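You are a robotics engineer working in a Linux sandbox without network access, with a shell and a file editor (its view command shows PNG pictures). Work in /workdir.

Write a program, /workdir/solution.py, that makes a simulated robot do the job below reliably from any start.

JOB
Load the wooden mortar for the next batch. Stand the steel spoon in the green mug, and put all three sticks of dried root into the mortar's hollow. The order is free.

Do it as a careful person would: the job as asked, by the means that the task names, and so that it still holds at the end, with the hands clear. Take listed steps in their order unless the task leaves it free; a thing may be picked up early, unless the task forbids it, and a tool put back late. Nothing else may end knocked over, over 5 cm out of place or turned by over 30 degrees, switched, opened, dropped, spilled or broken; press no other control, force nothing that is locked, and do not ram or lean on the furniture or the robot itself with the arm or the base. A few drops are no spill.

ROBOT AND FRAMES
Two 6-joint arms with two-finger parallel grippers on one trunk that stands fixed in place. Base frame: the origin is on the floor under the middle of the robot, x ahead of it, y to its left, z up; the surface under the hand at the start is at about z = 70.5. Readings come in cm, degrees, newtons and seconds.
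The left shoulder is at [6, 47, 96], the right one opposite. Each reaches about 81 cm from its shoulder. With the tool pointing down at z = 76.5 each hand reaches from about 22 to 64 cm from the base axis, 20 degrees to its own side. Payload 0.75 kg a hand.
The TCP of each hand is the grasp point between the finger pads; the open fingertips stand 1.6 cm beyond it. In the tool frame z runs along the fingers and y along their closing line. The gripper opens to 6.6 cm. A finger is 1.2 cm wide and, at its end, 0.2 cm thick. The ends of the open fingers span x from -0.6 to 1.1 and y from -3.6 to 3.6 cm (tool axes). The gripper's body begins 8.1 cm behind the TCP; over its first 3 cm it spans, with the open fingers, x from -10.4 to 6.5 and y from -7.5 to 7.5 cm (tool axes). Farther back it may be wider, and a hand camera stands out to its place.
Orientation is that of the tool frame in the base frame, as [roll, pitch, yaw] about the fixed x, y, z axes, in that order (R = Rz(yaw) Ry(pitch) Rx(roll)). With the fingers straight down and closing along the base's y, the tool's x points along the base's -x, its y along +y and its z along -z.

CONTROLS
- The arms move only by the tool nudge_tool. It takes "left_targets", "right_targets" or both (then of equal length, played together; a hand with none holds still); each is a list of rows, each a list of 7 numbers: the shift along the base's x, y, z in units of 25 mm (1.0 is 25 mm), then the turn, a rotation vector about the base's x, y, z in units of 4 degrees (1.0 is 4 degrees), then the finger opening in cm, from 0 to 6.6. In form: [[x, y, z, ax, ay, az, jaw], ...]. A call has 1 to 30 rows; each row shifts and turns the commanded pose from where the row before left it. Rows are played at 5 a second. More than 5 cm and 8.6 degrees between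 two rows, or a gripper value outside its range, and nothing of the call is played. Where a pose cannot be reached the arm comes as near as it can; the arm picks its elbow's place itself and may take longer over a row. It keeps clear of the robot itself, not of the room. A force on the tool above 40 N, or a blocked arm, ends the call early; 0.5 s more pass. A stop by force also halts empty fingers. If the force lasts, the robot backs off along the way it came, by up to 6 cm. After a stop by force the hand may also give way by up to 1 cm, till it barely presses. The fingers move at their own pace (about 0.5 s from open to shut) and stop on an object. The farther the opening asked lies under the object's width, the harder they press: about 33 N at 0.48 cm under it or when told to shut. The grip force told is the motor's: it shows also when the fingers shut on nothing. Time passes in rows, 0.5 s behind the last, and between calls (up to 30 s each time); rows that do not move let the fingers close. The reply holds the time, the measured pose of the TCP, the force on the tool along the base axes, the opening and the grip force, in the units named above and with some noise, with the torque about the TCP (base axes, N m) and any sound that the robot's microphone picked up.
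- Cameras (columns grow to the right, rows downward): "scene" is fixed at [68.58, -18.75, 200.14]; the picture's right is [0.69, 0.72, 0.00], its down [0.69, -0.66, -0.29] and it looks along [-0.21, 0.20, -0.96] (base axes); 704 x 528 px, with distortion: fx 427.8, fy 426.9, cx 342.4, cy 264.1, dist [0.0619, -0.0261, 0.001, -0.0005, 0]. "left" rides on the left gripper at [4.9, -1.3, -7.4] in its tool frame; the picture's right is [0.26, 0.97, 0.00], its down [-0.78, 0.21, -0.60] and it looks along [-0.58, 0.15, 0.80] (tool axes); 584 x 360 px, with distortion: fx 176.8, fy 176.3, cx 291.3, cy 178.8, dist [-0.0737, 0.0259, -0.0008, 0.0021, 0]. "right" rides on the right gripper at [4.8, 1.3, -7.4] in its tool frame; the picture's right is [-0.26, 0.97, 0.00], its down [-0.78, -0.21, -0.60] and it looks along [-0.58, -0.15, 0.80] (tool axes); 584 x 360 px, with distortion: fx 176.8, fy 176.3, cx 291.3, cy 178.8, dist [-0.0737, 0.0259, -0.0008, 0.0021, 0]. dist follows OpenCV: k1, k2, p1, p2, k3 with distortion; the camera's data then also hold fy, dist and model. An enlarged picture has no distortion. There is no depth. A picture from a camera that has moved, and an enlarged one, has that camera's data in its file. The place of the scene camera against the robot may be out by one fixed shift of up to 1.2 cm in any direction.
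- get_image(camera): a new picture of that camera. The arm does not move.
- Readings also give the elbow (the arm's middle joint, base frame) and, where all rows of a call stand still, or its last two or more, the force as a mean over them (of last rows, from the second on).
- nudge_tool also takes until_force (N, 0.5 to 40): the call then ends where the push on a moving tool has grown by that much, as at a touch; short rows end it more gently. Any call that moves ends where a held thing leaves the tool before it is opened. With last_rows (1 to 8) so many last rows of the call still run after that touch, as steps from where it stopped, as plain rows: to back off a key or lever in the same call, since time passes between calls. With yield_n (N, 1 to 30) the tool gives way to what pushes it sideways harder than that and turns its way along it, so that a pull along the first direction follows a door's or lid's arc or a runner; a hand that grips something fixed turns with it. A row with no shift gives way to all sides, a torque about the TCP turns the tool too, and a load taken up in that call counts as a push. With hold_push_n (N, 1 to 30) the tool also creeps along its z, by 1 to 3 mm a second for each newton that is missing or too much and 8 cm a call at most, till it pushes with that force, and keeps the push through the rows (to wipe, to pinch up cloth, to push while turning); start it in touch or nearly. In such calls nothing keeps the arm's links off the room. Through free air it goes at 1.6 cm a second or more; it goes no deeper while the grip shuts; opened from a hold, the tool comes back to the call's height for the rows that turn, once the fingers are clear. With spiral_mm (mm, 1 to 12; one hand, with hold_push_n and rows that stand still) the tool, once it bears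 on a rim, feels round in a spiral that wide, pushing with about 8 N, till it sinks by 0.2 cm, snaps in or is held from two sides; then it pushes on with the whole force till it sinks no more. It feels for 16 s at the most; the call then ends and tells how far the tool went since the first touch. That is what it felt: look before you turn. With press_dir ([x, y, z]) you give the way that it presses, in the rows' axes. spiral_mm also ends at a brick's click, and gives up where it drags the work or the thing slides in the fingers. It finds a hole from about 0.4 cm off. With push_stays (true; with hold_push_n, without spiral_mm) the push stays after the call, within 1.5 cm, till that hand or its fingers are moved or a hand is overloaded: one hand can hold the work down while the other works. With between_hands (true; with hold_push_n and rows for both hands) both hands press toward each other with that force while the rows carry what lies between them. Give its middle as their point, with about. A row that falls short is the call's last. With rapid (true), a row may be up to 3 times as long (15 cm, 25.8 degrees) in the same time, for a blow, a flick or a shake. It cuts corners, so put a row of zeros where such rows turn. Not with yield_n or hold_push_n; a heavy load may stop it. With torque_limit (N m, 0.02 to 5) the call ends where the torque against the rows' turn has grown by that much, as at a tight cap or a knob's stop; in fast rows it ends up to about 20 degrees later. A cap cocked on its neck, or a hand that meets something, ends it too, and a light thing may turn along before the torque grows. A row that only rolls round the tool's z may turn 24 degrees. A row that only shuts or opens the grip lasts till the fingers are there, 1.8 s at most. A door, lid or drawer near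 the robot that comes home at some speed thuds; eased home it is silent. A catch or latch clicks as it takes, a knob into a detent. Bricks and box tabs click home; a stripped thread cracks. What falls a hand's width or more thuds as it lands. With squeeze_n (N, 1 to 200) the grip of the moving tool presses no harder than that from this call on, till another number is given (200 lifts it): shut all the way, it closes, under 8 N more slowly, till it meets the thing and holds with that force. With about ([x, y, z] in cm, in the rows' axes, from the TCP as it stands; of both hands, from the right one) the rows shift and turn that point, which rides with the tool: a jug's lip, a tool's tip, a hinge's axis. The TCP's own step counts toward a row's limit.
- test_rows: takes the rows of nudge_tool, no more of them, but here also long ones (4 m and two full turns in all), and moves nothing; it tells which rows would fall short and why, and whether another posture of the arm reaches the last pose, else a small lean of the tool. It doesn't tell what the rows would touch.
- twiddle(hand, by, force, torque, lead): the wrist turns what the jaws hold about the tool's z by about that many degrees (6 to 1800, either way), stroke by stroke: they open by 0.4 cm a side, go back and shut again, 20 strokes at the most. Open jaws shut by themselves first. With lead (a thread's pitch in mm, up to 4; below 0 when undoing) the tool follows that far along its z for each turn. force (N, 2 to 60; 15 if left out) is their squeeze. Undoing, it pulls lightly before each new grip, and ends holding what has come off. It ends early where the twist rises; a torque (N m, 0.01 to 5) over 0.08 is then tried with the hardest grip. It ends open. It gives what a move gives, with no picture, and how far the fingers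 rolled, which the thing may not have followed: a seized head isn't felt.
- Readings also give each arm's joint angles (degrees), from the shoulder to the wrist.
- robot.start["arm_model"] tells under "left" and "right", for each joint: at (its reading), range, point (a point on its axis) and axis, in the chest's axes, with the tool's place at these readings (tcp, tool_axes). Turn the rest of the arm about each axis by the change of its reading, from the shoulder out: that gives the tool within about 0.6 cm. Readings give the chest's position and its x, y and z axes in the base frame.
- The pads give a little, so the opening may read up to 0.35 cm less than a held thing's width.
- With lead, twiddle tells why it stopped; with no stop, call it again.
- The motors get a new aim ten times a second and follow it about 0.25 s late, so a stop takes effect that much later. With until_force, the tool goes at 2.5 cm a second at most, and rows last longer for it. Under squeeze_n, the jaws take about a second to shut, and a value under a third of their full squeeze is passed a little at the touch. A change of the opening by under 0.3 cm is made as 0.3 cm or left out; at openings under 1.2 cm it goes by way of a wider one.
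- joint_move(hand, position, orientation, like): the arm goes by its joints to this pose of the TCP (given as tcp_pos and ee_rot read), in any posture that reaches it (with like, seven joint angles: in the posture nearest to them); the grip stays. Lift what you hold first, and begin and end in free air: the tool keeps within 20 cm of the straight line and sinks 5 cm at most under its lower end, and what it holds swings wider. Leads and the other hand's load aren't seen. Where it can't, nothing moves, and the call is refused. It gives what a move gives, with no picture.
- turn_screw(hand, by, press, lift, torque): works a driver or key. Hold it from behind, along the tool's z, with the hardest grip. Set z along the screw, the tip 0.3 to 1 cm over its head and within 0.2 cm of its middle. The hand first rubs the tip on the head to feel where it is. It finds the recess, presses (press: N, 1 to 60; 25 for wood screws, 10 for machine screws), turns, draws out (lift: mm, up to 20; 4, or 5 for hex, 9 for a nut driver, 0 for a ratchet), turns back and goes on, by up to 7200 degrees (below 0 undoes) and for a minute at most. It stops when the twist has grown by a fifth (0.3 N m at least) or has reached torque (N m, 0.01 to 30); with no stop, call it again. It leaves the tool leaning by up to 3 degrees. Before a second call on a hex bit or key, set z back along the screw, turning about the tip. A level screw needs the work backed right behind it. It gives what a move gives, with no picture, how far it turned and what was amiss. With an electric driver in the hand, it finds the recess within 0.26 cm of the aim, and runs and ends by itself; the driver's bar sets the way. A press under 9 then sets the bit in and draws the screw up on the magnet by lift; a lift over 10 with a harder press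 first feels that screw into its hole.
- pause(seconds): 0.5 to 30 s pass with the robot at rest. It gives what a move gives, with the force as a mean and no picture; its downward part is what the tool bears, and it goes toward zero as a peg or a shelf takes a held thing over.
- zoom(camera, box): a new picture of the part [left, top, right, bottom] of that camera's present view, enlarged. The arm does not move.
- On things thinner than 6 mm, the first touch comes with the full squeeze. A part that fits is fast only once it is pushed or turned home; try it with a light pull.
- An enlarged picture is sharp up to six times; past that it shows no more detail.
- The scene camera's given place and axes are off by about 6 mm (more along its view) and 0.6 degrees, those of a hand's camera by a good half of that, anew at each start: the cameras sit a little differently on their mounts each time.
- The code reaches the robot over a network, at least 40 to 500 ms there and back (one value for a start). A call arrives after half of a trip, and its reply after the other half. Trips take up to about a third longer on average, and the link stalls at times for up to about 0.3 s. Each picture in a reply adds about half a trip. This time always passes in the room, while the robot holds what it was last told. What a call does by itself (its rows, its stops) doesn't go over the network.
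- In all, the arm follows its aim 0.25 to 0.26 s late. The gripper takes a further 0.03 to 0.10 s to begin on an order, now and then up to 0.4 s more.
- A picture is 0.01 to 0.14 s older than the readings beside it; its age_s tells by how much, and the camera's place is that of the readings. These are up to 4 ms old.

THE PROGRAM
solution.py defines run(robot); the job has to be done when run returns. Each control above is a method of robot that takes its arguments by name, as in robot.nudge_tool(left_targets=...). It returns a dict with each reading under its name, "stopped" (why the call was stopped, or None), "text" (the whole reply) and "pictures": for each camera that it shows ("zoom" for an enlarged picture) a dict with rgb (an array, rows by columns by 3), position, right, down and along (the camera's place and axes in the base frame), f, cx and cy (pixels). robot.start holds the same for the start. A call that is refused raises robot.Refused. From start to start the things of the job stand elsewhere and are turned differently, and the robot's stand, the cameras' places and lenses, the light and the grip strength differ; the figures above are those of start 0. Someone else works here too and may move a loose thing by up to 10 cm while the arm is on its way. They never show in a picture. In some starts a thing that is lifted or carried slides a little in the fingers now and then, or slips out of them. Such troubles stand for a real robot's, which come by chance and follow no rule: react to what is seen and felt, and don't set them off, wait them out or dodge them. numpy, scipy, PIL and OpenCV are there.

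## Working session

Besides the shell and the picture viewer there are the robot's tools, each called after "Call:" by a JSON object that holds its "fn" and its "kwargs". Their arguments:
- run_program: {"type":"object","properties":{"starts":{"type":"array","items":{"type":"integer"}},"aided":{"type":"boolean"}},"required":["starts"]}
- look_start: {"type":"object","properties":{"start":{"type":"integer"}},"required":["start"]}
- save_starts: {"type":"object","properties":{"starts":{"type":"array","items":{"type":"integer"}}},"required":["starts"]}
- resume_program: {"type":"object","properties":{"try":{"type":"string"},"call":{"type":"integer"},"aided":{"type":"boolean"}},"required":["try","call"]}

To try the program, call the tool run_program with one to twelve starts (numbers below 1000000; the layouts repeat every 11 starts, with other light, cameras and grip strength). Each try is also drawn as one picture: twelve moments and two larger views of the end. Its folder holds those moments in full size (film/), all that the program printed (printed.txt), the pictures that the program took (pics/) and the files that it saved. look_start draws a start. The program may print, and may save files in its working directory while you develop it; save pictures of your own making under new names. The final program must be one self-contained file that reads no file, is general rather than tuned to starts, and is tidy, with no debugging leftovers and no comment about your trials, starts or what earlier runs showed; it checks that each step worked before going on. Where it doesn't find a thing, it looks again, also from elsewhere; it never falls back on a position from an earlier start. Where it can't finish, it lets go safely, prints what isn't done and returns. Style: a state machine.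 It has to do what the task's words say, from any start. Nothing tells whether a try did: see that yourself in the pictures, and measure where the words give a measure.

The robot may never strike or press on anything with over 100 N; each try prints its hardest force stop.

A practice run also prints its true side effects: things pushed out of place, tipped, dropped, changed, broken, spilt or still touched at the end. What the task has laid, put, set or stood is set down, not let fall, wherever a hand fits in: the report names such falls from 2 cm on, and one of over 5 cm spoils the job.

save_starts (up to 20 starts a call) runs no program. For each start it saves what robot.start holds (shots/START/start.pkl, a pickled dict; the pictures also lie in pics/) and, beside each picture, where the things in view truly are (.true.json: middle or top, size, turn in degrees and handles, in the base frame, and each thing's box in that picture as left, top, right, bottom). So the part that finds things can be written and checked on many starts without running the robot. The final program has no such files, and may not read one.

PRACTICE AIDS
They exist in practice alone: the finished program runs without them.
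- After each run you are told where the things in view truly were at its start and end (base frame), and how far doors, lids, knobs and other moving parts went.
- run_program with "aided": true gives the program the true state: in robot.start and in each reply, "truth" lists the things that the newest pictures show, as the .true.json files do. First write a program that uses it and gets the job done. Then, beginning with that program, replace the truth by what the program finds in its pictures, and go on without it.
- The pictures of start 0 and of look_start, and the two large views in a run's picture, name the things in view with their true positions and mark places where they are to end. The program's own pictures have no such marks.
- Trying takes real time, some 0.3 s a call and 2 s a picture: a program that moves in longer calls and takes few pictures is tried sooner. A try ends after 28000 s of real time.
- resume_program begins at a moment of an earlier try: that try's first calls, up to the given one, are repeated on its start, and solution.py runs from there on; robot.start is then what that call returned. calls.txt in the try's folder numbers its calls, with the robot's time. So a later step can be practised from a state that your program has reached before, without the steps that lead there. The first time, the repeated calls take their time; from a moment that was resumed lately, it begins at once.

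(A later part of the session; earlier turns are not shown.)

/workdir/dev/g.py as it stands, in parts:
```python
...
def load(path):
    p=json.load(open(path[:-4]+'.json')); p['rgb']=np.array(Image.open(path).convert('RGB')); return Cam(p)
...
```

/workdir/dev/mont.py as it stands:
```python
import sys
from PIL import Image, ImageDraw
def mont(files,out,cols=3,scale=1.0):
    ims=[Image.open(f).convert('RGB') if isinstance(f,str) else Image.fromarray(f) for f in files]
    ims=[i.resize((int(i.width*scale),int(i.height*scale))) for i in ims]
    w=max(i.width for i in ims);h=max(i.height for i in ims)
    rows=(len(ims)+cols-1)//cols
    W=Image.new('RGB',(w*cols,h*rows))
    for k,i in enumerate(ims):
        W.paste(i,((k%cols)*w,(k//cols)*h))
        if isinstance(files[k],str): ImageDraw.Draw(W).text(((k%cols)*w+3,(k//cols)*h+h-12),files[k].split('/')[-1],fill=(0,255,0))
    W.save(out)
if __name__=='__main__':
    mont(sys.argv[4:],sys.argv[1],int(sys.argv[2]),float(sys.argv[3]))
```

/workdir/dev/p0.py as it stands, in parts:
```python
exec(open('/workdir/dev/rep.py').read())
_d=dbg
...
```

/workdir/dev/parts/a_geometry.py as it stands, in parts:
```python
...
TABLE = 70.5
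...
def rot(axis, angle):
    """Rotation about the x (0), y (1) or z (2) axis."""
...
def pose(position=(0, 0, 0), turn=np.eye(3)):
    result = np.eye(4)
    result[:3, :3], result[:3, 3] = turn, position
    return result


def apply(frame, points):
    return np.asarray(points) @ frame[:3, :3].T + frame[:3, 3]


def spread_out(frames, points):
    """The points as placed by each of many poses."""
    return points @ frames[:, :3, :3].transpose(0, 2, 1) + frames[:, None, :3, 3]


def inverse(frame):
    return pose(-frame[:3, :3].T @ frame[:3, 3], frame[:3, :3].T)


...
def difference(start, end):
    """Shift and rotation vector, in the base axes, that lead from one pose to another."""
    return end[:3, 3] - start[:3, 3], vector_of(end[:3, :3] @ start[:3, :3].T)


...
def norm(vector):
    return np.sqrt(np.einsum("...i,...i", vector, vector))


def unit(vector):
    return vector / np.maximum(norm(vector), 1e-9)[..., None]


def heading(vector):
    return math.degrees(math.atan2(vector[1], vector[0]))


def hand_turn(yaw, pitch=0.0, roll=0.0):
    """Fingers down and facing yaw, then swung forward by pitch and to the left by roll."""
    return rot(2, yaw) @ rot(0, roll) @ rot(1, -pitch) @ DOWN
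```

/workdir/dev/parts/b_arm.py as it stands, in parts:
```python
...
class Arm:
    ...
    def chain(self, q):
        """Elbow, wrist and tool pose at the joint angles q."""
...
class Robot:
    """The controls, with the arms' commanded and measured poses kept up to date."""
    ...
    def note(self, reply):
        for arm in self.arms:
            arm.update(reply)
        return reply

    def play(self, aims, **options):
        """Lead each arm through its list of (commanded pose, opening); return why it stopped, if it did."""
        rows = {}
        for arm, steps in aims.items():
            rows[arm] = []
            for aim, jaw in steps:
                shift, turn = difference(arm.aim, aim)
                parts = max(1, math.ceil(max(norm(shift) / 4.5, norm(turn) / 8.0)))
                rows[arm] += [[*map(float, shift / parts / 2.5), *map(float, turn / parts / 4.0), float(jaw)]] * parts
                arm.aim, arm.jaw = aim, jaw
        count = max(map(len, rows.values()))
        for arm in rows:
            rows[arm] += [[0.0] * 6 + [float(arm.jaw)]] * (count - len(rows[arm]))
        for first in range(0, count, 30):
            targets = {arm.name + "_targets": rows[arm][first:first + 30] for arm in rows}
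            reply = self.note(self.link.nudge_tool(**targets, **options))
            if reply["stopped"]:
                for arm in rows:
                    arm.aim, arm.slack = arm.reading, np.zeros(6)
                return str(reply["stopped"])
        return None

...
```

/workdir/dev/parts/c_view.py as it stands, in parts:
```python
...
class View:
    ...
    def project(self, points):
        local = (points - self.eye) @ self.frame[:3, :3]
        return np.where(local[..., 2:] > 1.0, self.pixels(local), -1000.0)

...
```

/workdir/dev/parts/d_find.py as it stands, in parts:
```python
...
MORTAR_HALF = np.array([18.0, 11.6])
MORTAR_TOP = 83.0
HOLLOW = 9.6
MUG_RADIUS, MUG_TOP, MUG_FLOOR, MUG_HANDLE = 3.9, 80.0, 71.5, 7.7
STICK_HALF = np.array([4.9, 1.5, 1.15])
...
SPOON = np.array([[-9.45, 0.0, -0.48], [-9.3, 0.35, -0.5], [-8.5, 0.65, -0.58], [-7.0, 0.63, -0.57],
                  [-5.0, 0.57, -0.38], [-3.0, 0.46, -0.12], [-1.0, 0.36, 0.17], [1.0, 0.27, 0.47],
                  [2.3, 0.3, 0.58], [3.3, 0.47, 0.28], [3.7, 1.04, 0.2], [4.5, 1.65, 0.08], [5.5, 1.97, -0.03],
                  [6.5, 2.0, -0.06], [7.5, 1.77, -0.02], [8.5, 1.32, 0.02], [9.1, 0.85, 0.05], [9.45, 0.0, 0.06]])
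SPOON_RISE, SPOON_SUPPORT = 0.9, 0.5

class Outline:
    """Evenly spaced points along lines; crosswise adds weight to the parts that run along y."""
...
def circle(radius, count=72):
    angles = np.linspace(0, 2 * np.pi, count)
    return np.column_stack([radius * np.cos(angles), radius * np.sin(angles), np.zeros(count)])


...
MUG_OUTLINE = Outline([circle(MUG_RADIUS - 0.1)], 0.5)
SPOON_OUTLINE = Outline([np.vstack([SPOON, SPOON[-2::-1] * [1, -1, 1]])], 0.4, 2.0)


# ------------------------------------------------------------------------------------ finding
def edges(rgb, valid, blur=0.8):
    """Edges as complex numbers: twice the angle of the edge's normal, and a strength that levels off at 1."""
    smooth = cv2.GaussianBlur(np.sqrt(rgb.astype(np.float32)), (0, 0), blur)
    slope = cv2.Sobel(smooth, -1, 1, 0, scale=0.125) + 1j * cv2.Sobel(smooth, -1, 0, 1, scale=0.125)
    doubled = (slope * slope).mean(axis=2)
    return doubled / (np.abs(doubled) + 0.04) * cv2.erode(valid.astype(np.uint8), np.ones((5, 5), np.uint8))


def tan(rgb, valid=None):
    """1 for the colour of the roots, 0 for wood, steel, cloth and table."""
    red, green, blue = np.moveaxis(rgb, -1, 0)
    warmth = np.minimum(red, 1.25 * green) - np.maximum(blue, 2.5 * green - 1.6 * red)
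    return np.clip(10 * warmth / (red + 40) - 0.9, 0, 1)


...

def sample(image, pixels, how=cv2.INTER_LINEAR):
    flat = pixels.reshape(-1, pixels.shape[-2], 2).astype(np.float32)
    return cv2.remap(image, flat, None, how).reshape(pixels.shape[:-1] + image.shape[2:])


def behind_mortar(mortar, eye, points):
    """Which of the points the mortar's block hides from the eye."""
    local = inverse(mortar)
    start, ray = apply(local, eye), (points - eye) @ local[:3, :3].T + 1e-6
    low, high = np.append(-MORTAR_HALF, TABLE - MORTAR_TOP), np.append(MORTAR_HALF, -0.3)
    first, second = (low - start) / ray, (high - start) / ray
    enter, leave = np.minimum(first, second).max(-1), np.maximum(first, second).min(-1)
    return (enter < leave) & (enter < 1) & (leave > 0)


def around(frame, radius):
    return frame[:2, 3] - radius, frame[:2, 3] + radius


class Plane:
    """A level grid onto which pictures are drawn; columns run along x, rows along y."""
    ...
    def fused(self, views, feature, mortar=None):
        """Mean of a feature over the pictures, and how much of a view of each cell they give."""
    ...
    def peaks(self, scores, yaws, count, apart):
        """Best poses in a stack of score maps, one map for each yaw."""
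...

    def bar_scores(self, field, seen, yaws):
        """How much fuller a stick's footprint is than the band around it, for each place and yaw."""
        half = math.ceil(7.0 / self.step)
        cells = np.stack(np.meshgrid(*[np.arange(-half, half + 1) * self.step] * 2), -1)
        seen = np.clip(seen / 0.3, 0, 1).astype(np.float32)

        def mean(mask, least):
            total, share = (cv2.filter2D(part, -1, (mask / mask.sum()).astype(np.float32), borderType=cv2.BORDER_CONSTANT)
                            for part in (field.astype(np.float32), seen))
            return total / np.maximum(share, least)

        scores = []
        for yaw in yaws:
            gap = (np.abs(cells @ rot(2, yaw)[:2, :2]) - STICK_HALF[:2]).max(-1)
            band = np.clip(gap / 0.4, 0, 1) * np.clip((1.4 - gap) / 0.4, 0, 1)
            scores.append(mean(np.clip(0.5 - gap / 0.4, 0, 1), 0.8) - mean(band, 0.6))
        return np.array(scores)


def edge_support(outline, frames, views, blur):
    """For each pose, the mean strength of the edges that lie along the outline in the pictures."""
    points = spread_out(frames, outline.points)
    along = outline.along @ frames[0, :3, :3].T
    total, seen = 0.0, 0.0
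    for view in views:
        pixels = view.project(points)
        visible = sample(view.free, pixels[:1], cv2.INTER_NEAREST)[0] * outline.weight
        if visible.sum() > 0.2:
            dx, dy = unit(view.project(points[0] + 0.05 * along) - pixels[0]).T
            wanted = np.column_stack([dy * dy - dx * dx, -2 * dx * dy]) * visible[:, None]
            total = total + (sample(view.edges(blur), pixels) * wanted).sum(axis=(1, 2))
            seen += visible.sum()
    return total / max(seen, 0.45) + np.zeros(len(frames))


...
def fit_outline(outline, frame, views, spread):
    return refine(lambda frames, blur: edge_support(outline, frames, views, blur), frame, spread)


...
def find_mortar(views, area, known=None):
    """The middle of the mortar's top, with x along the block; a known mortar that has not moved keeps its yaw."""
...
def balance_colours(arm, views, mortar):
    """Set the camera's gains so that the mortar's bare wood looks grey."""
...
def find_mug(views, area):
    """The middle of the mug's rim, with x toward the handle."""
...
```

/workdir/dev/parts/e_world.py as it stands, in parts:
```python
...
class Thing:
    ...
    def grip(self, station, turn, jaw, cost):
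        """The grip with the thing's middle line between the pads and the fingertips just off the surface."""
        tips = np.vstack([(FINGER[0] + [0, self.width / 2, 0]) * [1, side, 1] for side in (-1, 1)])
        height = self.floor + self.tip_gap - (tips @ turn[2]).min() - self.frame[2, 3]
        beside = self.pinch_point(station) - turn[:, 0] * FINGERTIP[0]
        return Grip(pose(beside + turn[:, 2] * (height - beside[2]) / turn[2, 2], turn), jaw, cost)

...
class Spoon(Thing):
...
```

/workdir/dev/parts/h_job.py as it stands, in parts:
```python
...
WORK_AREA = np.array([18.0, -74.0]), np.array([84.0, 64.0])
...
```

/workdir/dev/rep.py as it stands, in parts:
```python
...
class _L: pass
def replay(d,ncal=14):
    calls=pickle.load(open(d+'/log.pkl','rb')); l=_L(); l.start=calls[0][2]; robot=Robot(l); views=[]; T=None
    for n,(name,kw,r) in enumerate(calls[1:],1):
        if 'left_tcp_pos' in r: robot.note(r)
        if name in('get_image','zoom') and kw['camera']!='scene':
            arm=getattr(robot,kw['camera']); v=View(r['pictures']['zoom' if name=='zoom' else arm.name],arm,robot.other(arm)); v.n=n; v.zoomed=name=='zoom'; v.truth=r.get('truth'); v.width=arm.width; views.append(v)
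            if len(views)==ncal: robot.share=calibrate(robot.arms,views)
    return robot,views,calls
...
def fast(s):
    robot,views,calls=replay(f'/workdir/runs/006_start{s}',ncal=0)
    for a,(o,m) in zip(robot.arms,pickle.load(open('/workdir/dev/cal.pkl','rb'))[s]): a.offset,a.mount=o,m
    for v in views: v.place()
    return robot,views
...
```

View /workdir/v/a.png

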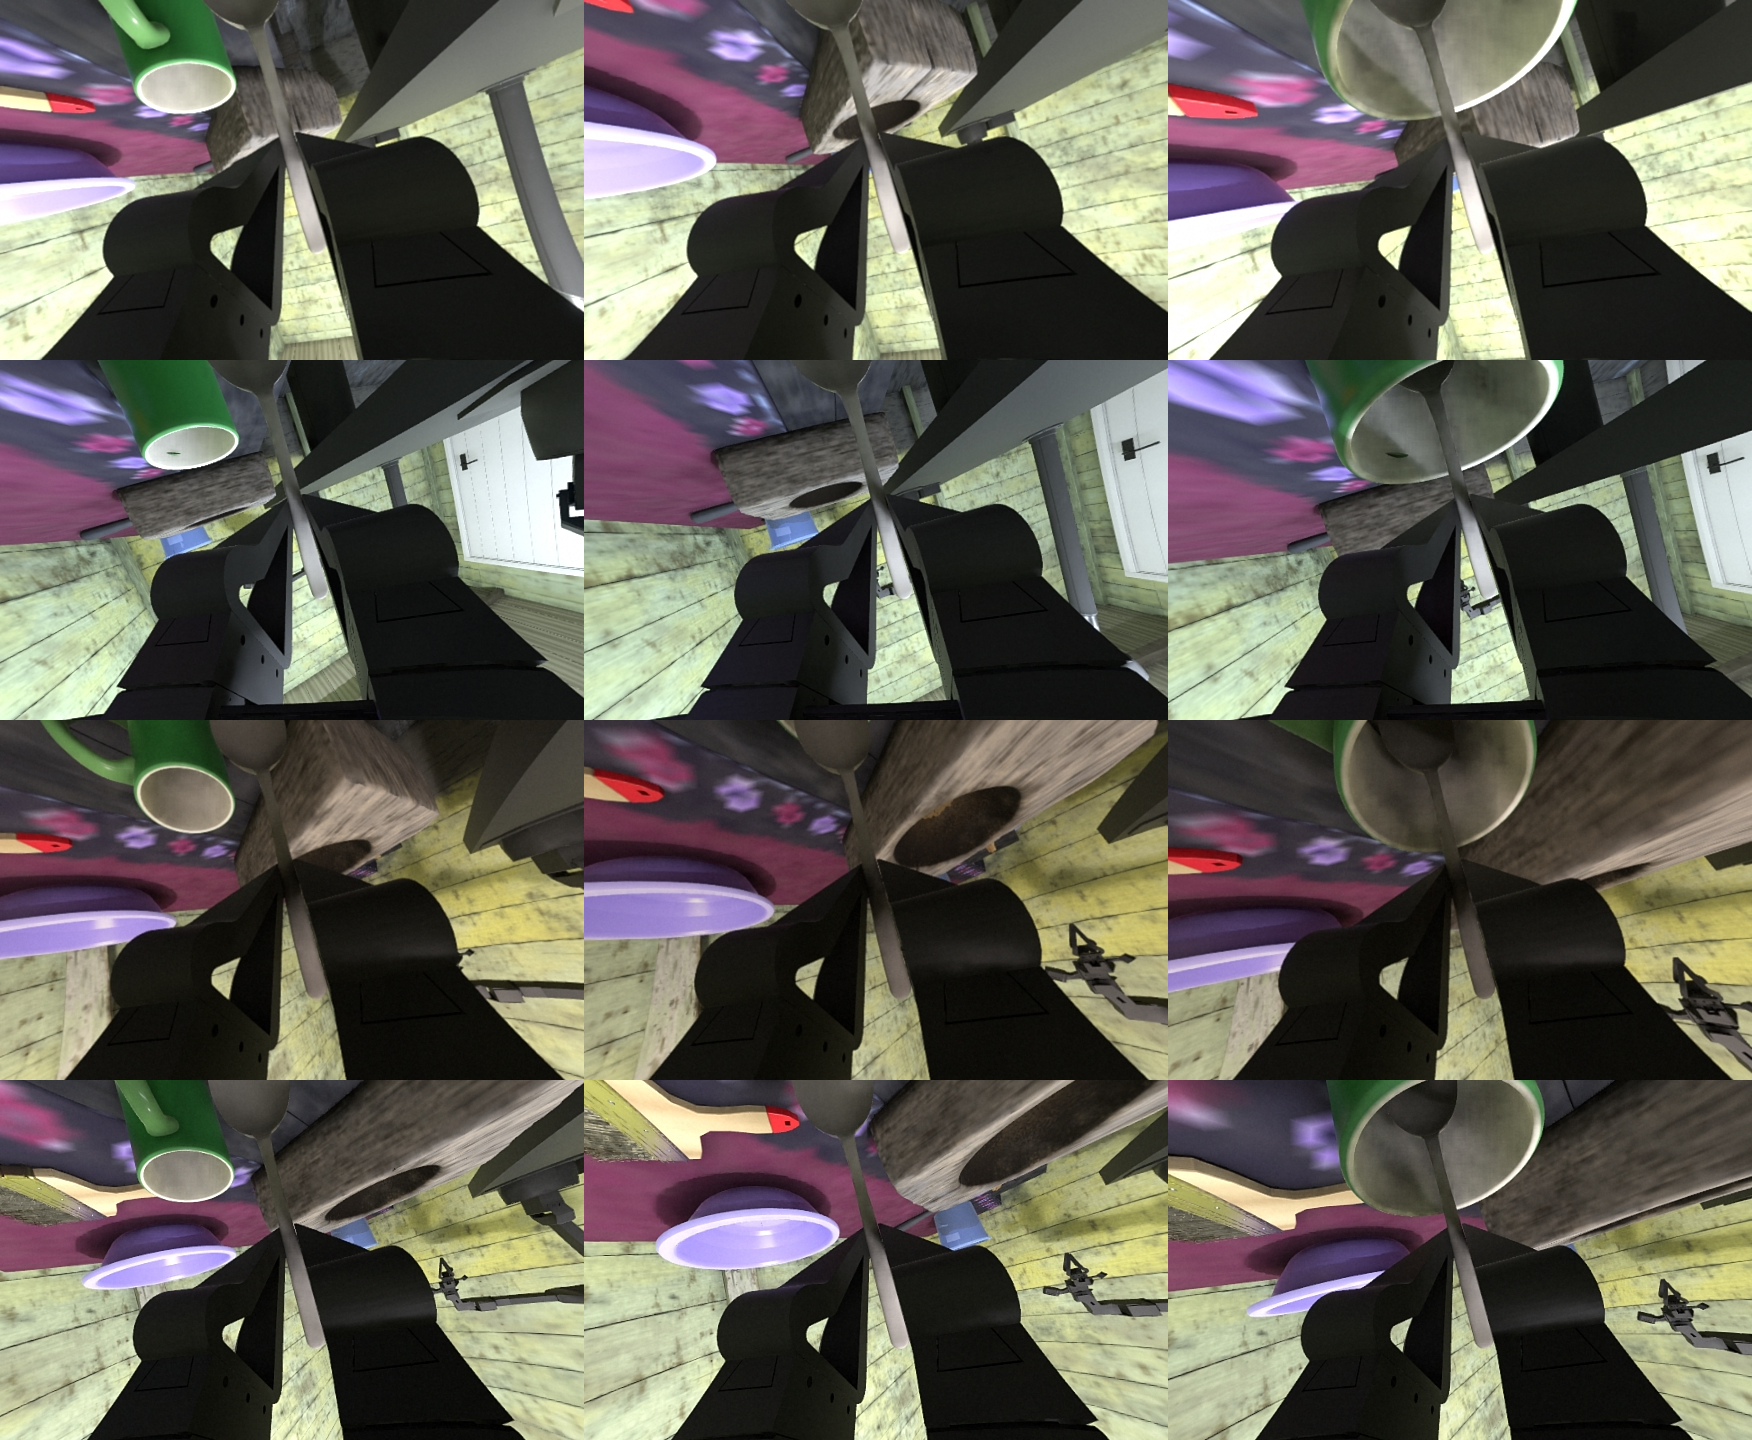

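```bash
cd /workdir && python3 - <<'E'
exec(open('/workdir/dev/rep.py').read())
rows=[]
for s in range(34,40):
    c=pickle.load(open(f'runs/008_start{s}/log.pkl','rb')); l=_L(); l.start=c[0][2]; R=Robot(l)
    for name,kw,r in c[1:]:
        if name=='nudge_tool':
            R.note(r)
            for a in R.arms:
                if a.name+'_targets' in kw: rows.append((a.upper+a.fore-norm(a.chain(a.angles)[1]-a.shoulder),norm(a.force),a.angles[4]))
rows=np.array(rows)
for lo,hi in ((0,1),(1,2),(2,3),(3,4),(4,6),(6,10),(10,40)):
    m=(rows[:,0]>=lo)&(rows[:,0]<hi)
    if m.any(): print(lo,hi,m.sum(),np.percentile(rows[m,1],[50,90,100]))
R,V,C=replay('runs/008_start34')
m=find_mortar(V[:14],WORK_AREA)
for a in R.arms: balance_colours(a,V[:14],m)
mug=find_mug(V[:14],WORK_AREA)
ims=[]
for vs in ([v for v in V if v.n==n] for n in (86,106,131)):
    P=Plane(around(m,11),77.5,0.07); f=P.fused(vs,tan)[0]
    im=sample(vs[0].rgb,vs[0].project(P.points))
    ims.append(np.vstack([im,np.repeat((f*255).astype(np.uint8)[...,None],3,2)]))
for vs in (V[:14],V[-14:]):
    f=P.fused(vs,tan)[0]; im=np.dstack([P.fused(vs,lambda rgb,valid:rgb[...,k])[0] for k in range(3)]).clip(0,255).astype(np.uint8)
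    ims.append(np.vstack([im,np.repeat((f*255).astype(np.uint8)[...,None],3,2)]))
top=np.hstack(ims)
crops=[]
for v in [v for v in V if v.n==44]+V[-14:]:
    p=v.project(mug[:3,3]+[0,0,3])
    if 0<p[0]<584 and 0<p[1]<360 and v.free[int(p[1]),int(p[0])]: crops.append(cv2.resize(cv2.getRectSubPix(v.rgb,(100,100),tuple(map(float,p))),(225,225),interpolation=cv2.INTER_CUBIC))
print(len(crops)); crops=(crops+[crops[0]*0]*7)[:7]
b=np.hstack(crops); w=min(b.shape[1],top.shape[1])
cv2.imwrite('v/a.png',np.vstack([top[:,:w],b[:,:w]])[...,::-1])
E
```

```text
0 1 5 [17.97 25.83 29.49]
1 2 12 [10.52 31.68 32.69]
2 3 21 [ 9.75 26.38 31.46]
3 4 12 [14.74 26.37 27.99]
4 6 30 [20.39 25.63 30.11]
6 10 49 [18.67 23.46 25.73]
10 40 178 [10.15 15.87 20.48]
hollow 0.7747959296772988 [42.31 -9.15 82.67]
mug 0.7796328973656377 [ 38.18 -41.35  80.26] 22.202075910650372
7
```

View /workdir/v/a.png

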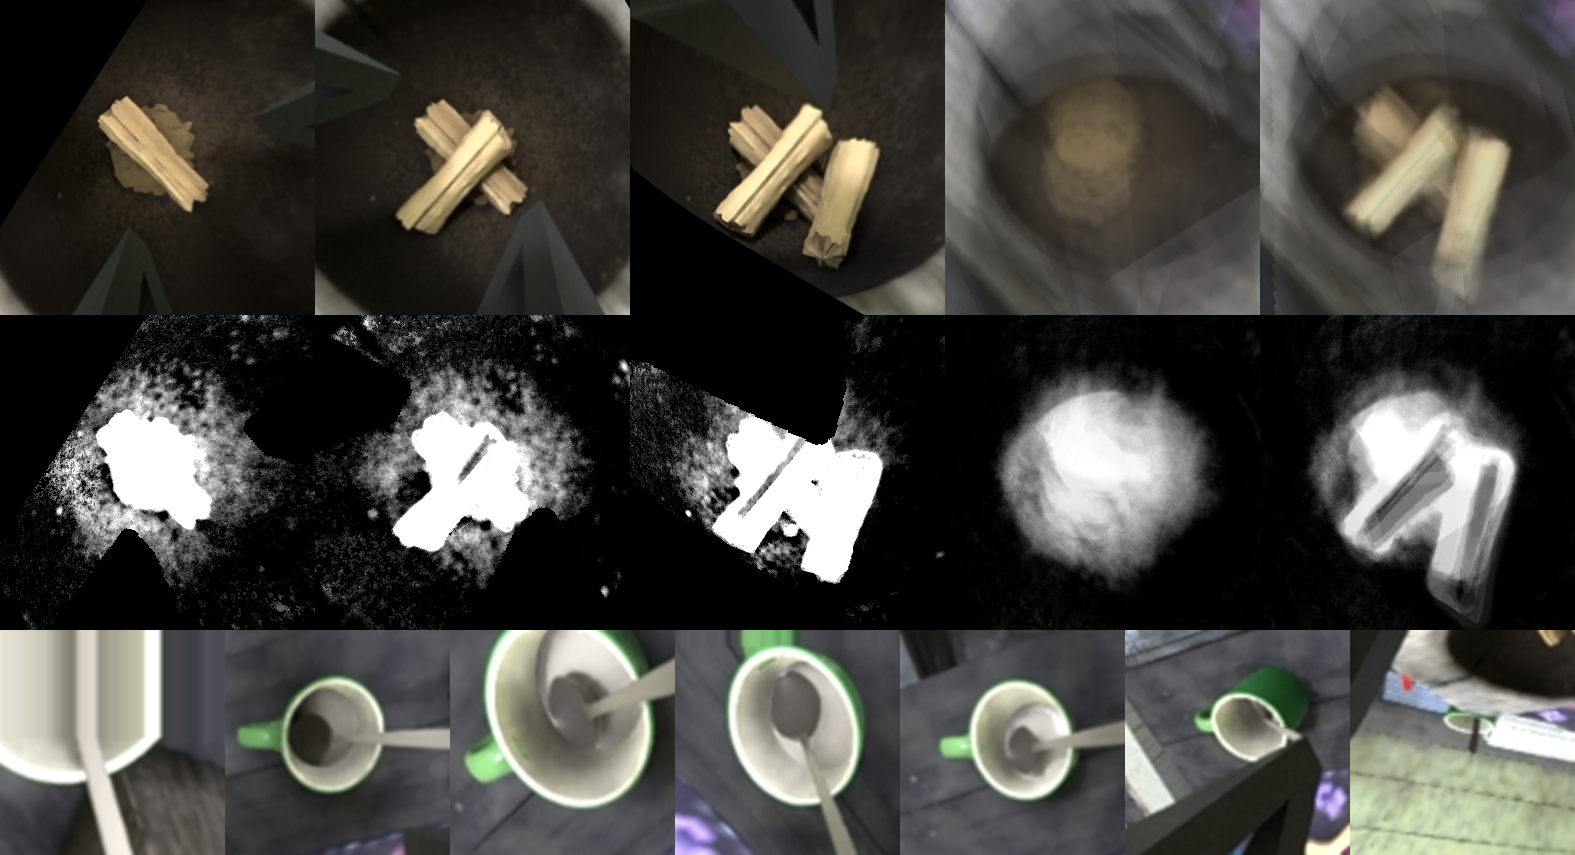

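```bash
cd /workdir && python3 - <<'E'
import re
p='dev/parts/d_find.py'; s=open(p).read()
s=s.replace('''def behind_mortar(mortar, eye, points):
    """Which of the points the mortar's block hides from the eye."""
    local = inverse(mortar)
    start, ray = apply(local, eye), (points - eye) @ local[:3, :3].T + 1e-6
    low, high = np.append(-MORTAR_HALF, TABLE - MORTAR_TOP), np.append(MORTAR_HALF, -0.3)
    first, second = (low - start) / ray, (high - start) / ray
    enter, leave = np.minimum(first, second).max(-1), np.maximum(first, second).min(-1)
    return (enter < leave) & (enter < 1) & (leave > 0)
''','''def behind_mortar(mortar, eye, points):
    """Which of the points the mortar's wood hides from the eye."""
    local = inverse(mortar)
    start, ray = apply(local, eye), (points - eye) @ local[:3, :3].T + 1e-6
    low, high = np.append(-MORTAR_HALF, TABLE - MORTAR_TOP), np.append(MORTAR_HALF, -0.3)
    first, second = (low - start) / ray, (high - start) / ray
    enter, leave = np.minimum(first, second).max(-1), np.maximum(first, second).min(-1)
    in_hollow = (norm(start + enter[..., None] * ray) < HOLLOW - 0.5) & (norm(start + ray) < HOLLOW)
    return (enter < leave) & (enter < 1) & (leave > 0) & ~in_hollow
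''')
s=s.replace('''def sample(image''','''def bright(rgb, valid):
    """1 for the brightest that is in view, 0 for less than half of that."""
    light = rgb[..., 0] + rgb[..., 1] - 0.6 * rgb[..., 2]
    return np.clip(5 * light / (np.percentile(light[valid], 96) + 1) - 2.5, 0, 1) if valid.any() else 0 * light


def sample(image''')
s=s.replace('''    points = spread_out(frames, outline.points)
    along = outline.along @ frames[0, :3, :3].T
    total, seen = 0.0, 0.0
    for view in views:
        pixels = view.project(points)
        visible = sample(view.free, pixels[:1], cv2.INTER_NEAREST)[0] * outline.weight
        if visible.sum() > 0.2:
            dx, dy = unit(view.project(points[0] + 0.05 * along) - pixels[0]).T
            wanted = np.column_stack([dy * dy - dx * dx, -2 * dx * dy]) * visible[:, None]
            total = total + (sample(view.edges(blur), pixels) * wanted).sum(axis=(1, 2))
            seen += visible.sum()
    return total / max(seen, 0.45) + np.zeros(len(frames))
''','''    points = spread_out(frames, outline.points)
    along = outline.along @ frames[0, :3, :3].T
    total, seen = 0.0, 0.0
    for view in views:
        first = view.project(points[0])
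        visible = sample(view.free, first, cv2.INTER_NEAREST) * outline.weight
        if visible.sum() > 0.2:
            dx, dy = unit(view.project(points[0] + 0.05 * along) - first).T
            wanted = np.column_stack([dy * dy - dx * dx, -2 * dx * dy]) * visible[:, None]
            total = total + (sample(view.edges(blur), view.project(points)) * wanted).sum(axis=(1, 2))
            seen += visible.sum()
    return total / max(seen, 0.45) + np.zeros(len(frames))
''')
s+='''

def find_leaning_spoon(views, frames):
    """Support and pose of the likeliest spoon near one of many widely different poses."""
    rough = np.array([edge_support(SPOON_OUTLINE, frame[None], views, 2.0)[0] for frame in frames])
    fits = [fit_outline(SPOON_OUTLINE, frames[index], views, (0.4, 0.4, 0.4, 12, 3, 3)) for index in np.argsort(-rough)[:4]]
    dbg('leaning', np.array([fit[0] for fit in fits]))
    return max(fits, key=lambda fit: fit[0])


def spoons_in_mug(mug, yaws, leans, spins):
    """Poses of the spoon with its bowl's tip on the mug's floor and its handle leaning toward the rim."""
    floor = pose(np.append(mug[:2, 3], MUG_FLOOR))
    return np.array([floor @ pose(turn=rot(2, yaw)) @ pose((0.065 * lean, 0, 0), rot(1, 90 - lean) @ rot(0, spin))
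                     @ pose((-SPOON[-1, 0], 0, 0)) for yaw in yaws for lean in leans for spin in spins])


def find_laid_stick(views, mortar, known):
    """Pose of a stick in the hollow, other than the known ones, or None. There the sticks are the brightest things."""
    best, yaws = (0.0, None), np.arange(0, 180, 4.0)
    for height in (76.8, 78.2, 79.6):
        plane = Plane(around(mortar, HOLLOW + 2), height, 0.2)
        field, seen = plane.fused(views, bright, mortar)
        for frame in known:
            hidden = (np.abs(apply(inverse(frame), plane.points)[..., :2]) < STICK_HALF[:2] + 0.4).all(-1)
            field[hidden] = seen[hidden] = 0
        best = max(best, plane.peaks(plane.bar_scores(field, seen, yaws), yaws, 1, 1.0)[0], key=lambda fit: fit[0])
    dbg('laid', best[0], best[1] is not None and (best[1][:3, 3], heading(best[1][:, 0])))
    return best[1] if best[0] > 0.45 else None
'''
open(p,'w').write(s)
E
cat > dev/t1.py <<'E'
exec(open('/workdir/dev/rep.py').read())
_d=dbg
def sticks(v): return [(t['centre'],t['yaw']) for t in v.truth if 'root' in t['name'] and t['centre'][2]>73]
for s,ns in ((34,(86,106,131)),(38,(86,))):
    dbg=lambda *a:None
    R,V,C=replay(f'runs/008_start{s}')
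    m=find_mortar(V[:14],WORK_AREA); mug=find_mug(V[:14],WORK_AREA)
    for a in R.arms: balance_colours(a,V[:14],m)
    dbg=_d
    known=[]
    print('empty',end=' '); find_laid_stick(V[:14],m,[])
    for n in ns:
        v=min(V,key=lambda v:abs(v.n-n)); print(v.n,sticks(v))
        f=find_laid_stick([v],m,known)
        if f is not None: known.append(f)
        print('  none:',end=' '); find_laid_stick([v],m,known)
    if s==34:
        known=[]
        for k in range(4):
            f=find_laid_stick(V[-14:],m,known)
            if f is not None: known.append(f)
        fr=spoons_in_mug(mug,range(0,360,12),(20,25),range(0,360,45))
        t=time.time(); find_leaning_spoon(V[:14],fr); r=find_leaning_spoon(V[-14:],fr); print(r[1],time.time()-t,[t for t in V[-1].truth+V[-3].truth if 'spoon' in t['name']][:1])
        for v in V[-14:]:
            if v.arm.name=='right': find_leaning_spoon([v],fr)
E
python3 -u dev/t1.py
```

```text
empty laid 0.3681553304195404 (array([43.11, -9.35, 76.8 ]), 96.00000000000001)
86 [([42.8, -8.9, 76.0], -133.0)]
laid 0.7970053553581238 (array([42.31, -9.35, 76.8 ]), 44.0)
  none: laid 0.0622657909989357 (array([ 41.91, -13.95,  76.8 ]), 44.0)
106 [([41.8, -7.4, 77.9], -47.0), ([42.9, -8.9, 75.9], -134.0)]
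laid 0.5420775413513184 (array([41.11, -7.95, 76.8 ]), 132.0)
  none: laid 0.0036271014250814915 (array([31.11, -1.75, 79.6 ]), 44.0)
131 [([46.4, -5.8, 78.2], 112.0), ([41.8, -7.4, 77.9], -47.0), ([42.9, -8.9, 75.9], -134.0)]
laid 0.526688814163208 (array([46.31, -6.75, 76.8 ]), 112.0)
  none: laid 0.055801670998334885 (array([40.71, -8.75, 79.6 ]), 44.0)
laid 0.7149377465248108 (array([45.91, -6.15, 78.2 ]), 108.0)
laid 0.7060596942901611 (array([41.31, -8.15, 78.2 ]), 136.0)
laid 0.3389856219291687 (array([41.31, -9.95, 76.8 ]), 52.0)
laid 0.3389856219291687 (array([41.31, -9.95, 76.8 ]), 52.0)
leaning [0.04 0.03 0.02 0.09]
leaning [0.22 0.2  0.15 0.17]
[[ -0.18   0.61   0.78  38.92]
 [ -0.36   0.69  -0.62 -38.17]
 [ -0.91  -0.39   0.1   79.88]
 [  0.     0.     0.     1.  ]] 1.5804312229156494 [{'name': 'steel spoon', 'centre': [39.8, -38.4, 78.8], 'size': [18.9, 3.9, 1.8], 'yaw': -97.0, 'tilt': 55, 'foot_top_z': [70.4, 87.2], 'handles': [[40.0, -36.8, 80.9]]}]
leaning [0.43 0.37 0.44 0.41]
leaning [0.22 0.27 0.19 0.22]
leaning [0.43 0.41 0.64 0.33]
leaning [0.32 0.27 0.45 0.43]
leaning [0.57 0.57 0.57 0.48]
leaning [0.07 0.   0.   0.  ]
leaning [0. 0. 0. 0.]
empty laid 0.3708420395851135 (array([ 38.05, -21.19,  76.8 ]), 44.0)
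87 [([38.8, -21.5, 76.1], -144.0)]
laid 0.7477362155914307 (array([ 38.65, -21.59,  76.8 ]), 36.0)
  none: laid 0.08653344213962555 (array([ 38.65, -21.79,  76.8 ]), 128.0)
```

```bash
cd /workdir && python3 - <<'E'
exec(open('/workdir/dev/rep.py').read())
for s in (34,35,36,38,39):
    c=pickle.load(open(f'runs/008_start{s}/log.pkl','rb')); last=None
    mg=[t for t in c[0][2]['truth'] if t['name']=='mug'][0]; ax=np.array(mg['centre'][:2])-1.9*rot(2,mg['yaw'])[:2,0]
    for n,(name,kw,r) in enumerate(c):
        for t in r.get('truth') or []:
            if 'spoon' in t['name'] and n>37 and t!=last:
                last=t; print(s,n,np.array(t['centre'])-[*ax,0],t['yaw'],t['tilt'],t['foot_top_z'],np.array(t['handles'][0])-t['centre'])
E
```

```text
34 38 [ 0.97  2.15 82.4 ] -101.0 74 [72.9, 91.8] [0.1 0.8 2.5]
34 39 [ 0.97  2.15 80.4 ] -100.0 74 [70.9, 89.8] [0.2 0.8 2.5]
34 40 [ 1.07  2.15 80.4 ] -100.0 74 [70.9, 89.8] [0.1 0.8 2.5]
34 41 [ 0.67  2.55 78.8 ] -97.0 55 [70.4, 87.2] [0.2 1.6 2.1]
35 38 [-0.23  2.2  82.6 ] -79.0 70 [73.4, 91.9] [-0.2  1.   2.5]
35 39 [-0.13  2.1  80.6 ] -78.0 70 [71.3, 89.9] [-0.2  0.9  2.5]
35 40 [-0.13  2.1  80.6 ] -78.0 70 [71.3, 89.9] [-0.2  0.9  2.4]
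35 41 [-0.43  2.7  78.8 ] -77.0 55 [70.4, 87.1] [-0.3  1.6  2.1]
36 38 [ 1.6  1.1 82.4] -131.0 75 [72.9, 91.9] [0.5 0.6 2.5]
36 39 [ 1.6  1.2 80.4] -132.0 75 [71.0, 89.9] [0.5 0.5 2.5]
36 40 [ 1.6  1.2 80.4] -132.0 75 [70.9, 89.9] [0.5 0.5 2.5]
36 41 [ 1.9  1.8 78.7] -131.0 55 [70.5, 87.0] [1.  1.2 2.2]
38 38 [ 1.52  1.2  82.5 ] -138.0 73 [73.2, 91.9] [0.6 0.5 2.5]
38 39 [ 1.62  1.3  80.4 ] -138.0 73 [71.1, 89.8] [0.6 0.5 2.5]
38 40 [ 1.62  1.3  80.4 ] -138.0 73 [71.0, 89.7] [0.6 0.5 2.5]
38 41 [ 1.92  1.6  78.7 ] -138.0 54 [70.5, 87.0] [1.2 1.1 2.2]
39 38 [ 0.29  2.23 80.4 ] -89.0 73 [71.1, 89.8] [0.  0.8 2.5]
39 39 [ 0.39  2.23 80.4 ] -88.0 73 [71.1, 89.8] [-0.1  0.8  2.5]
39 40 [ 0.19  2.73 78.8 ] -86.0 55 [70.5, 87.0] [-0.2  1.5  2.1]
```

```bash
cd /workdir && cat > dev/t2.py <<'E'
exec(open('/workdir/dev/rep.py').read())
dbg=lambda *a:None
def stat(vs,m):
    P=Plane(around(m,HOLLOW+2),77.5,0.2); out=[]
    def f(rgb,valid):
        light = rgb[..., 0] + rgb[..., 1] - 0.6 * rgb[..., 2]
        if valid.sum()>2500: out.append(np.percentile(light[valid],96)/np.percentile(light[valid],25))
        return light
    P.fused(vs,f,m); return np.array(out)
for s in range(22,34):
    R,V=fast(s); V=V[:14]; m=find_mortar(V,WORK_AREA)
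    for a in R.arms: balance_colours(a,V,m)
    print(s,stat(V,m))
for s,ns in ((34,(77,86,98,106,131)),(38,(78,87,))):
    R,V,C=replay(f'runs/008_start{s}'); m=find_mortar(V[:14],WORK_AREA)
    for a in R.arms: balance_colours(a,V[:14],m)
    print(s,[stat([min(V,key=lambda v:abs(v.n-n))],m) for n in ns], stat(V[-14:],m) if s==34 else '')
E
python3 -u dev/t2.py
```

```text
22 [3.38 3.44 3.59]
23 [2.78 3.17 2.73 3.11 2.87 3.66 3.18]
24 [3.38 3.02 2.93 1.98 3.09 2.67 4.   2.48]
25 [2.68 3.29 2.79 3.35 2.78 3.46 2.05 3.18]
26 [2.7  3.35 2.75 3.22 2.82 4.   3.4 ]
27 [2.96 5.33 2.95 4.43 3.78 3.16 3.35]
28 [2.82 3.68 2.66 3.58 3.09 3.48 3.29]
29 [2.89 3.5  2.73 3.23 2.96 3.39 3.16 3.26]
30 [2.73 3.43 2.78 3.29 2.97 3.65 3.42]
31 [2.84 3.04 2.93 3.11 2.91 3.55 3.26]
32 [3.23 3.29 3.09 3.46]
33 [3.47 2.75 3.53 3.45]
34 [array([5.4], dtype=float32), array([6.72], dtype=float32), array([5.14], dtype=float32), array([6.23], dtype=float32), array([7.01], dtype=float32)] [5.15 6.46 4.84 6.55 5.2  6.6  5.1  6.18]
38 [array([5.94], dtype=float32), array([6.54], dtype=float32)] 
```

```bash
cd /workdir && python3 - <<'E'
p='dev/parts/d_find.py'; s=open(p).read()
s=s.replace('''    """1 for the brightest that is in view, 0 for less than half of that."""
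    light = rgb[..., 0] + rgb[..., 1] - 0.6 * rgb[..., 2]
    return np.clip(5 * light / (np.percentile(light[valid], 96) + 1) - 2.5, 0, 1) if valid.any() else 0 * light
''','''    """1 for what is as bright as a root against the dark hollow, 0 for the hollow and the powder in it."""
    light = rgb[..., 0] + rgb[..., 1] - 0.6 * rgb[..., 2]
    dark, brightest = np.percentile(light[valid] if valid.any() else light, [25, 96])
    return np.clip(5 * light / max(brightest, 5.2 * dark, 1.0) - 2.5, 0, 1)
''')
s=s.replace("def bar_scores(self, field, seen, yaws):","def bar_scores(self, field, seen, yaws, in_view=0.8):")
s=s.replace("mean(np.clip(0.5 - gap / 0.4, 0, 1), 0.8)","mean(np.clip(0.5 - gap / 0.4, 0, 1), in_view)")
s=s.replace("plane.peaks(plane.bar_scores(field, seen, yaws), yaws, 1, 1.0)[0], key","plane.peaks(plane.bar_scores(field, seen, yaws, 0.6), yaws, 1, 1.0)[0], key")
a=s.index('def find_leaning_spoon'); b=s.index('def find_laid_stick')
s=s[:a]+'''def find_leaning_spoon(views, outline, frames):
    """Support and pose of the likeliest spoon near one of many widely different poses."""
    rough = np.array([edge_support(outline, frame[None], views, 2.0)[0] for frame in frames])
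    fits = [fit_outline(outline, frames[index], views, (0.4, 0.4, 0.4, 12, 3, 3)) for index in np.argsort(-rough)[:4]]
    dbg('leaning', np.array([fit[0] for fit in fits]))
    return max(fits, key=lambda fit: fit[0])


def spoons_in_mug(mug, yaws, leans, spins):
    """Poses of the spoon with its bowl's tip on the mug's floor and its handle leaning toward the rim."""
    floor = np.append(mug[:2, 3], MUG_FLOOR)
    return np.array([pose(floor, rot(2, yaw)) @ pose((4.2 * math.tan(math.radians(lean)), 0, 0), rot(1, 90 - lean) @ rot(0, spin))
                     @ pose((-SPOON[-1, 0], 0, 0)) for yaw in yaws for lean in leans for spin in spins])


def spoon_stands(views, mug):
    """Whether the spoon's handle sticks out of the mug."""
    frames = spoons_in_mug(mug, range(0, 360, 6), (24, 30, 36), (0, 180))
    return find_leaning_spoon(views, HANDLE_OUTLINE, frames)[0] > HANDLE_SUPPORT


'''+s[b:]
s=s.replace("3.9, 80.0, 71.5, 7.7","3.9, 80.0, 71.2, 7.7")
s=s.replace("SPOON_RISE, SPOON_SUPPORT = 0.9, 0.5","SPOON_RISE, SPOON_SUPPORT, HANDLE_SUPPORT = 0.9, 0.5, 0.5")
s=s.replace("0.4, 2.0)\n","0.4, 2.0)\nHANDLE_OUTLINE = Outline([np.vstack([SPOON[7::-1], SPOON[1:8] * [1, -1, 1]])], 0.4, 2.0)\n",1)
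open(p,'w').write(s)
E
cat > dev/t3.py <<'E'
exec(open('/workdir/dev/rep.py').read())
_d=dbg; ims=[]
for s in (34,35,36,37,38,39):
    dbg=lambda *a:None
    R,V,C=replay(f'runs/008_start{s}')
    mug=find_mug(V[:14],WORK_AREA)
    dbg=_d
    print(s,end=' '); spoon_stands(V[:14],mug)
    if s==34:
        spoon_stands(V[-14:],mug)
        for v in V[-14:][1:9:2]: spoon_stands([v],mug)
    v=V[17]; t=[t for t in v.truth if 'spoon' in t['name']][0]
    T=pose(t['centre'],rot(2,t['yaw'])@rot(1,t['tilt']))
    tool=v.frame@inverse(v.arm.mount)@v.tool
    print('  true hold',v.n,*difference(np.eye(4),inverse(tool)@T))
    tip=lambda F:apply(F,[9.45,0,0])
    N=tool@pose((0,0,0),rot(1,180+34)@rot(0,0))
    for mask in (1,0):
        w=copy.copy(v); w.edge_maps={}
        if not mask: w.free=np.ones_like(v.free)
        sup,F=fit_outline(SPOON_OUTLINE,T,[w],(0.6,0.15,0.4,6,5,1.5))
        print('  ',mask,round(sup,2),tip(F)-tip(T),F[:3,3]-T[:3,3])
    im=(255*(v.rgb/255.)**0.6).astype(np.uint8)
    for G,c in ((T,(255,0,0)),(F,(0,255,0))):
        for p in v.project(apply(G,SPOON_OUTLINE.points)): cv2.circle(im,(int(round(p[0])),int(round(p[1]))),0,c,-1)
    ims.append(cv2.resize(im[:280,200:350],None,fx=2,fy=2,interpolation=cv2.INTER_CUBIC))
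cv2.imwrite('v/a.png',np.hstack(ims)[...,::-1])
E
python3 -u dev/t3.py
```

```text
34 leaning [0.07 0.04 0.01 0.  ]
leaning [0.65 0.64 0.65 0.65]
leaning [0.71 0.78 0.71 0.74]
leaning [0.69 0.76 0.71 0.69]
leaning [0.77 0.8  0.78 0.8 ]
leaning [0.76 0.75 0.75 0.75]
  true hold 33 [ 1.91 -0.97  1.94] [-168.66    2.4   -27.07]
   1 0.26 [-0.01  1.67  1.  ] [-0.16  0.53  1.23]
   0 0.33 [-1.08 -0.99  1.21] [-0.01  0.92  0.35]
35 leaning [0.12 0.07 0.07 0.12]
  true hold 33 [ 2.18 -0.    1.63] [-164.63    1.58  -15.23]
   1 0.52 [ 0.11 -0.21 -0.46] [ 0.16 -0.34 -0.43]
   0 0.65 [ 0.01 -0.06 -0.52] [ 0.17 -0.29 -0.45]
36 leaning [0.1  0.09 0.07 0.03]
  true hold 34 [2.12 0.32 2.15] [-157.02   -2.07  -50.25]
   1 0.49 [ 0.09 -0.27 -0.07] [ 0.27 -0.11 -0.12]
   0 0.59 [ 0.12 -0.21 -0.04] [ 0.21 -0.21 -0.06]
37 leaning [0.11 0.01 0.02 0.23]Traceback (most recent call last):
  File "/workdir/dev/t3.py", line 12, in <module>
    v=V[17]; t=[t for t in v.truth if 'spoon' in t['name']][0]
      ~^^^^
IndexError: list index out of range
```

View /workdir/v/a.png

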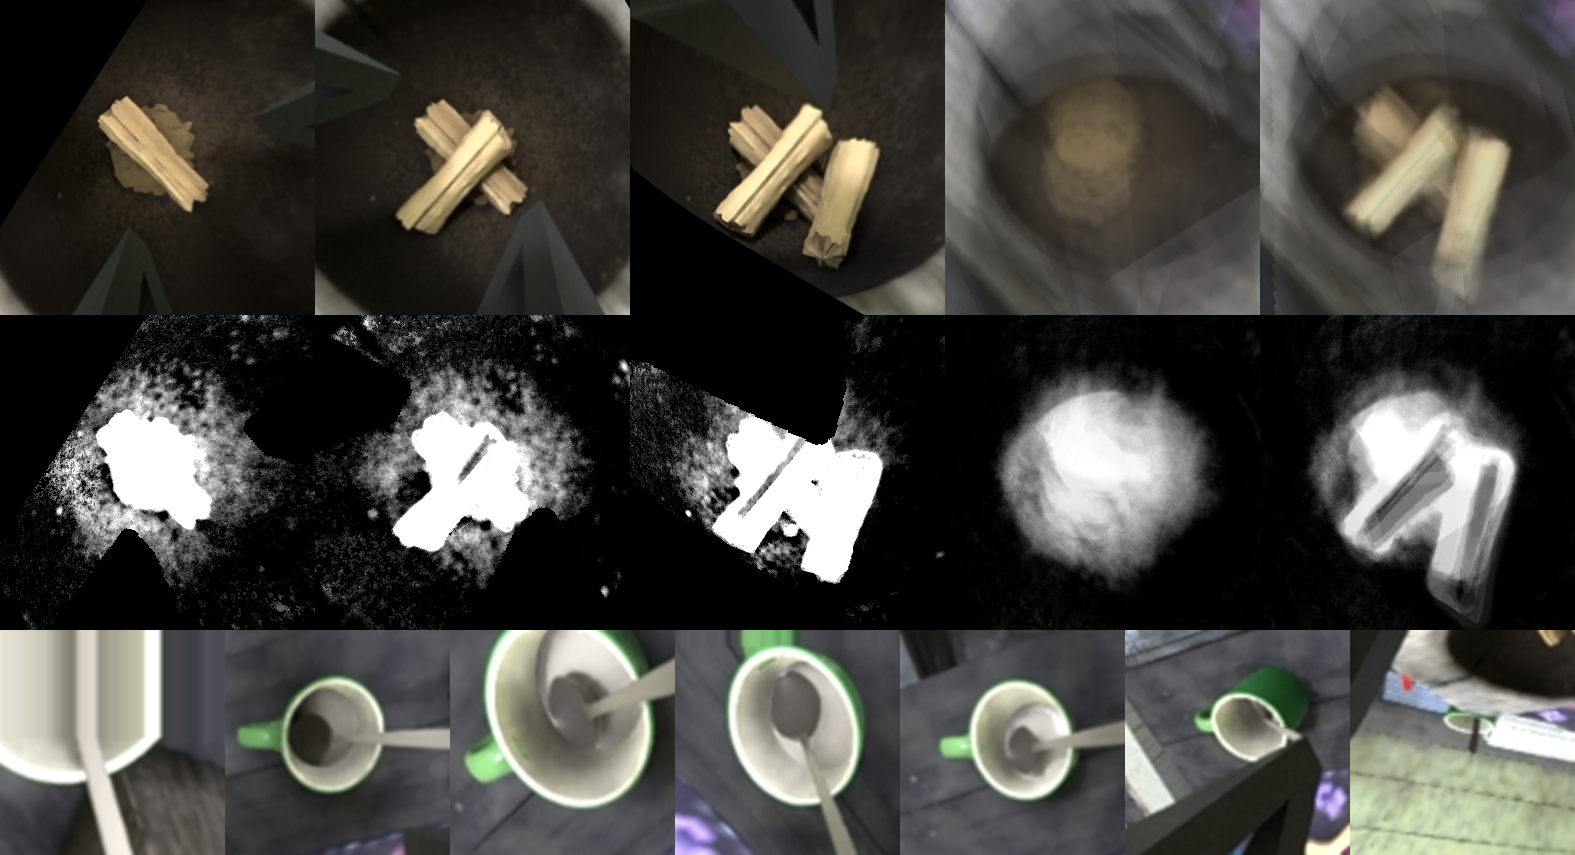

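```bash
cd /workdir && sed -i 's/HANDLE_SUPPORT = 0.9, 0.5, 0.5/HANDLE_SUPPORT = 0.9, 0.5, 0.42/' dev/parts/d_find.py && cat > dev/t3.py <<'E'
exec(open('/workdir/dev/rep.py').read())
ims=[]
sp=Spoon(pose((0,0,83.9)),83.0); g=sp.grip(-2.0,hand_turn(180,-34,0),3.6,0); N=inverse(g.tool); print(N)
for s in (34,35,36,37,38,39):
    R,V,C=replay(f'runs/008_start{s}')
    held=[v for v in V[14:] if 0.1<v.width<1.5]
    for v in held[1:]:
        tool=v.frame@inverse(v.arm.mount)@v.tool
        w=copy.copy(v); w.edge_maps={}; w.free=np.ones_like(v.free)
        sup,F=fit_outline(SPOON_OUTLINE,tool@N,[w],(0.6,0.12,0.35,5,5,1.5))
        D=inverse(N)@inverse(tool)@F
        print(s,v.n,round(sup,2),*difference(np.eye(4),D),apply(D,[9.45,0,0])-[9.45,0,0])
        if v is held[1]:
            im=(255*(v.rgb/255.)**0.6).astype(np.uint8)
            im=cv2.resize(im[:280,200:350],None,fx=2,fy=2,interpolation=cv2.INTER_CUBIC)
            for G,c in ((tool@N,(255,0,0)),(F,(0,255,0))):
                for p in (v.project(apply(G,SPOON_OUTLINE.points))-[200,0])*2+.5: cv2.circle(im,(int(round(p[0])),int(round(p[1]))),1,c,-1)
            ims.append(im)
cv2.imwrite('v/a.png',np.hstack(ims)[...,::-1])
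E
python3 -u dev/t3.py
```

```text
[[ 0.83 -0.    0.56  2.04]
 [-0.   -1.    0.   -0.  ]
 [ 0.56 -0.   -0.83  1.91]
 [ 0.    0.    0.    1.  ]]
34 33 0.64 [ 0.43 -0.04  0.2 ] [ -0.89 -12.81   0.39] [0.2  0.04 2.3 ]
34 36 0.67 [0.47 0.02 0.01] [ -3.49 -10.96   0.86] [0.29 0.22 1.8 ]
34 40 0.68 [ 0.32 -0.01  0.24] [  0.36 -15.1    1.33] [-0.   0.2  2.7]
35 33 0.54 [ 1.14  0.13 -0.15] [ -4.26 -10.82   1.09] [0.97 0.37 1.61]
35 36 0.59 [0.98 0.13 0.14] [  2.87 -11.11   2.93] [0.79 0.56 1.97]
35 40 0.58 [0.91 0.12 0.23] [ -5.18 -13.47   1.4 ] [0.65 0.45 2.42]
36 34 0.53 [ 0.34 -0.06 -0.28] [4.11 2.01 1.18] [ 0.34  0.14 -0.6 ]
36 36 0.51 [ 0.41 -0.11 -0.32] [2.96 3.45 1.35] [ 0.39  0.12 -0.89]
36 40 0.54 [ 0.2  -0.13 -0.03] [ 9.21 -0.5   1.86] [0.19 0.17 0.08]
38 33 0.58 [0.07 0.1  0.08] [  2.73 -10.57   0.63] [-0.09  0.16  1.81]
38 36 0.65 [ 0.05  0.14 -0.  ] [ 5.58 -7.62  1.6 ] [-0.04  0.34  1.26]
38 40 0.66 [ 0.35  0.12 -0.06] [-0.92 -4.62  0.63] [0.32 0.23 0.7 ]
39 33 0.48 [-0.14  0.32 -0.51] [-0.1  -9.64  1.94] [-0.28  0.64  1.07]
39 35 0.52 [-0.14  0.25  0.1 ] [-5.59 -9.52  1.2 ] [-0.27  0.52  1.65]
39 39 0.41 [-0.41  0.23  0.1 ] [-9.55 -7.1   1.26] [-0.48  0.53  1.25]
```

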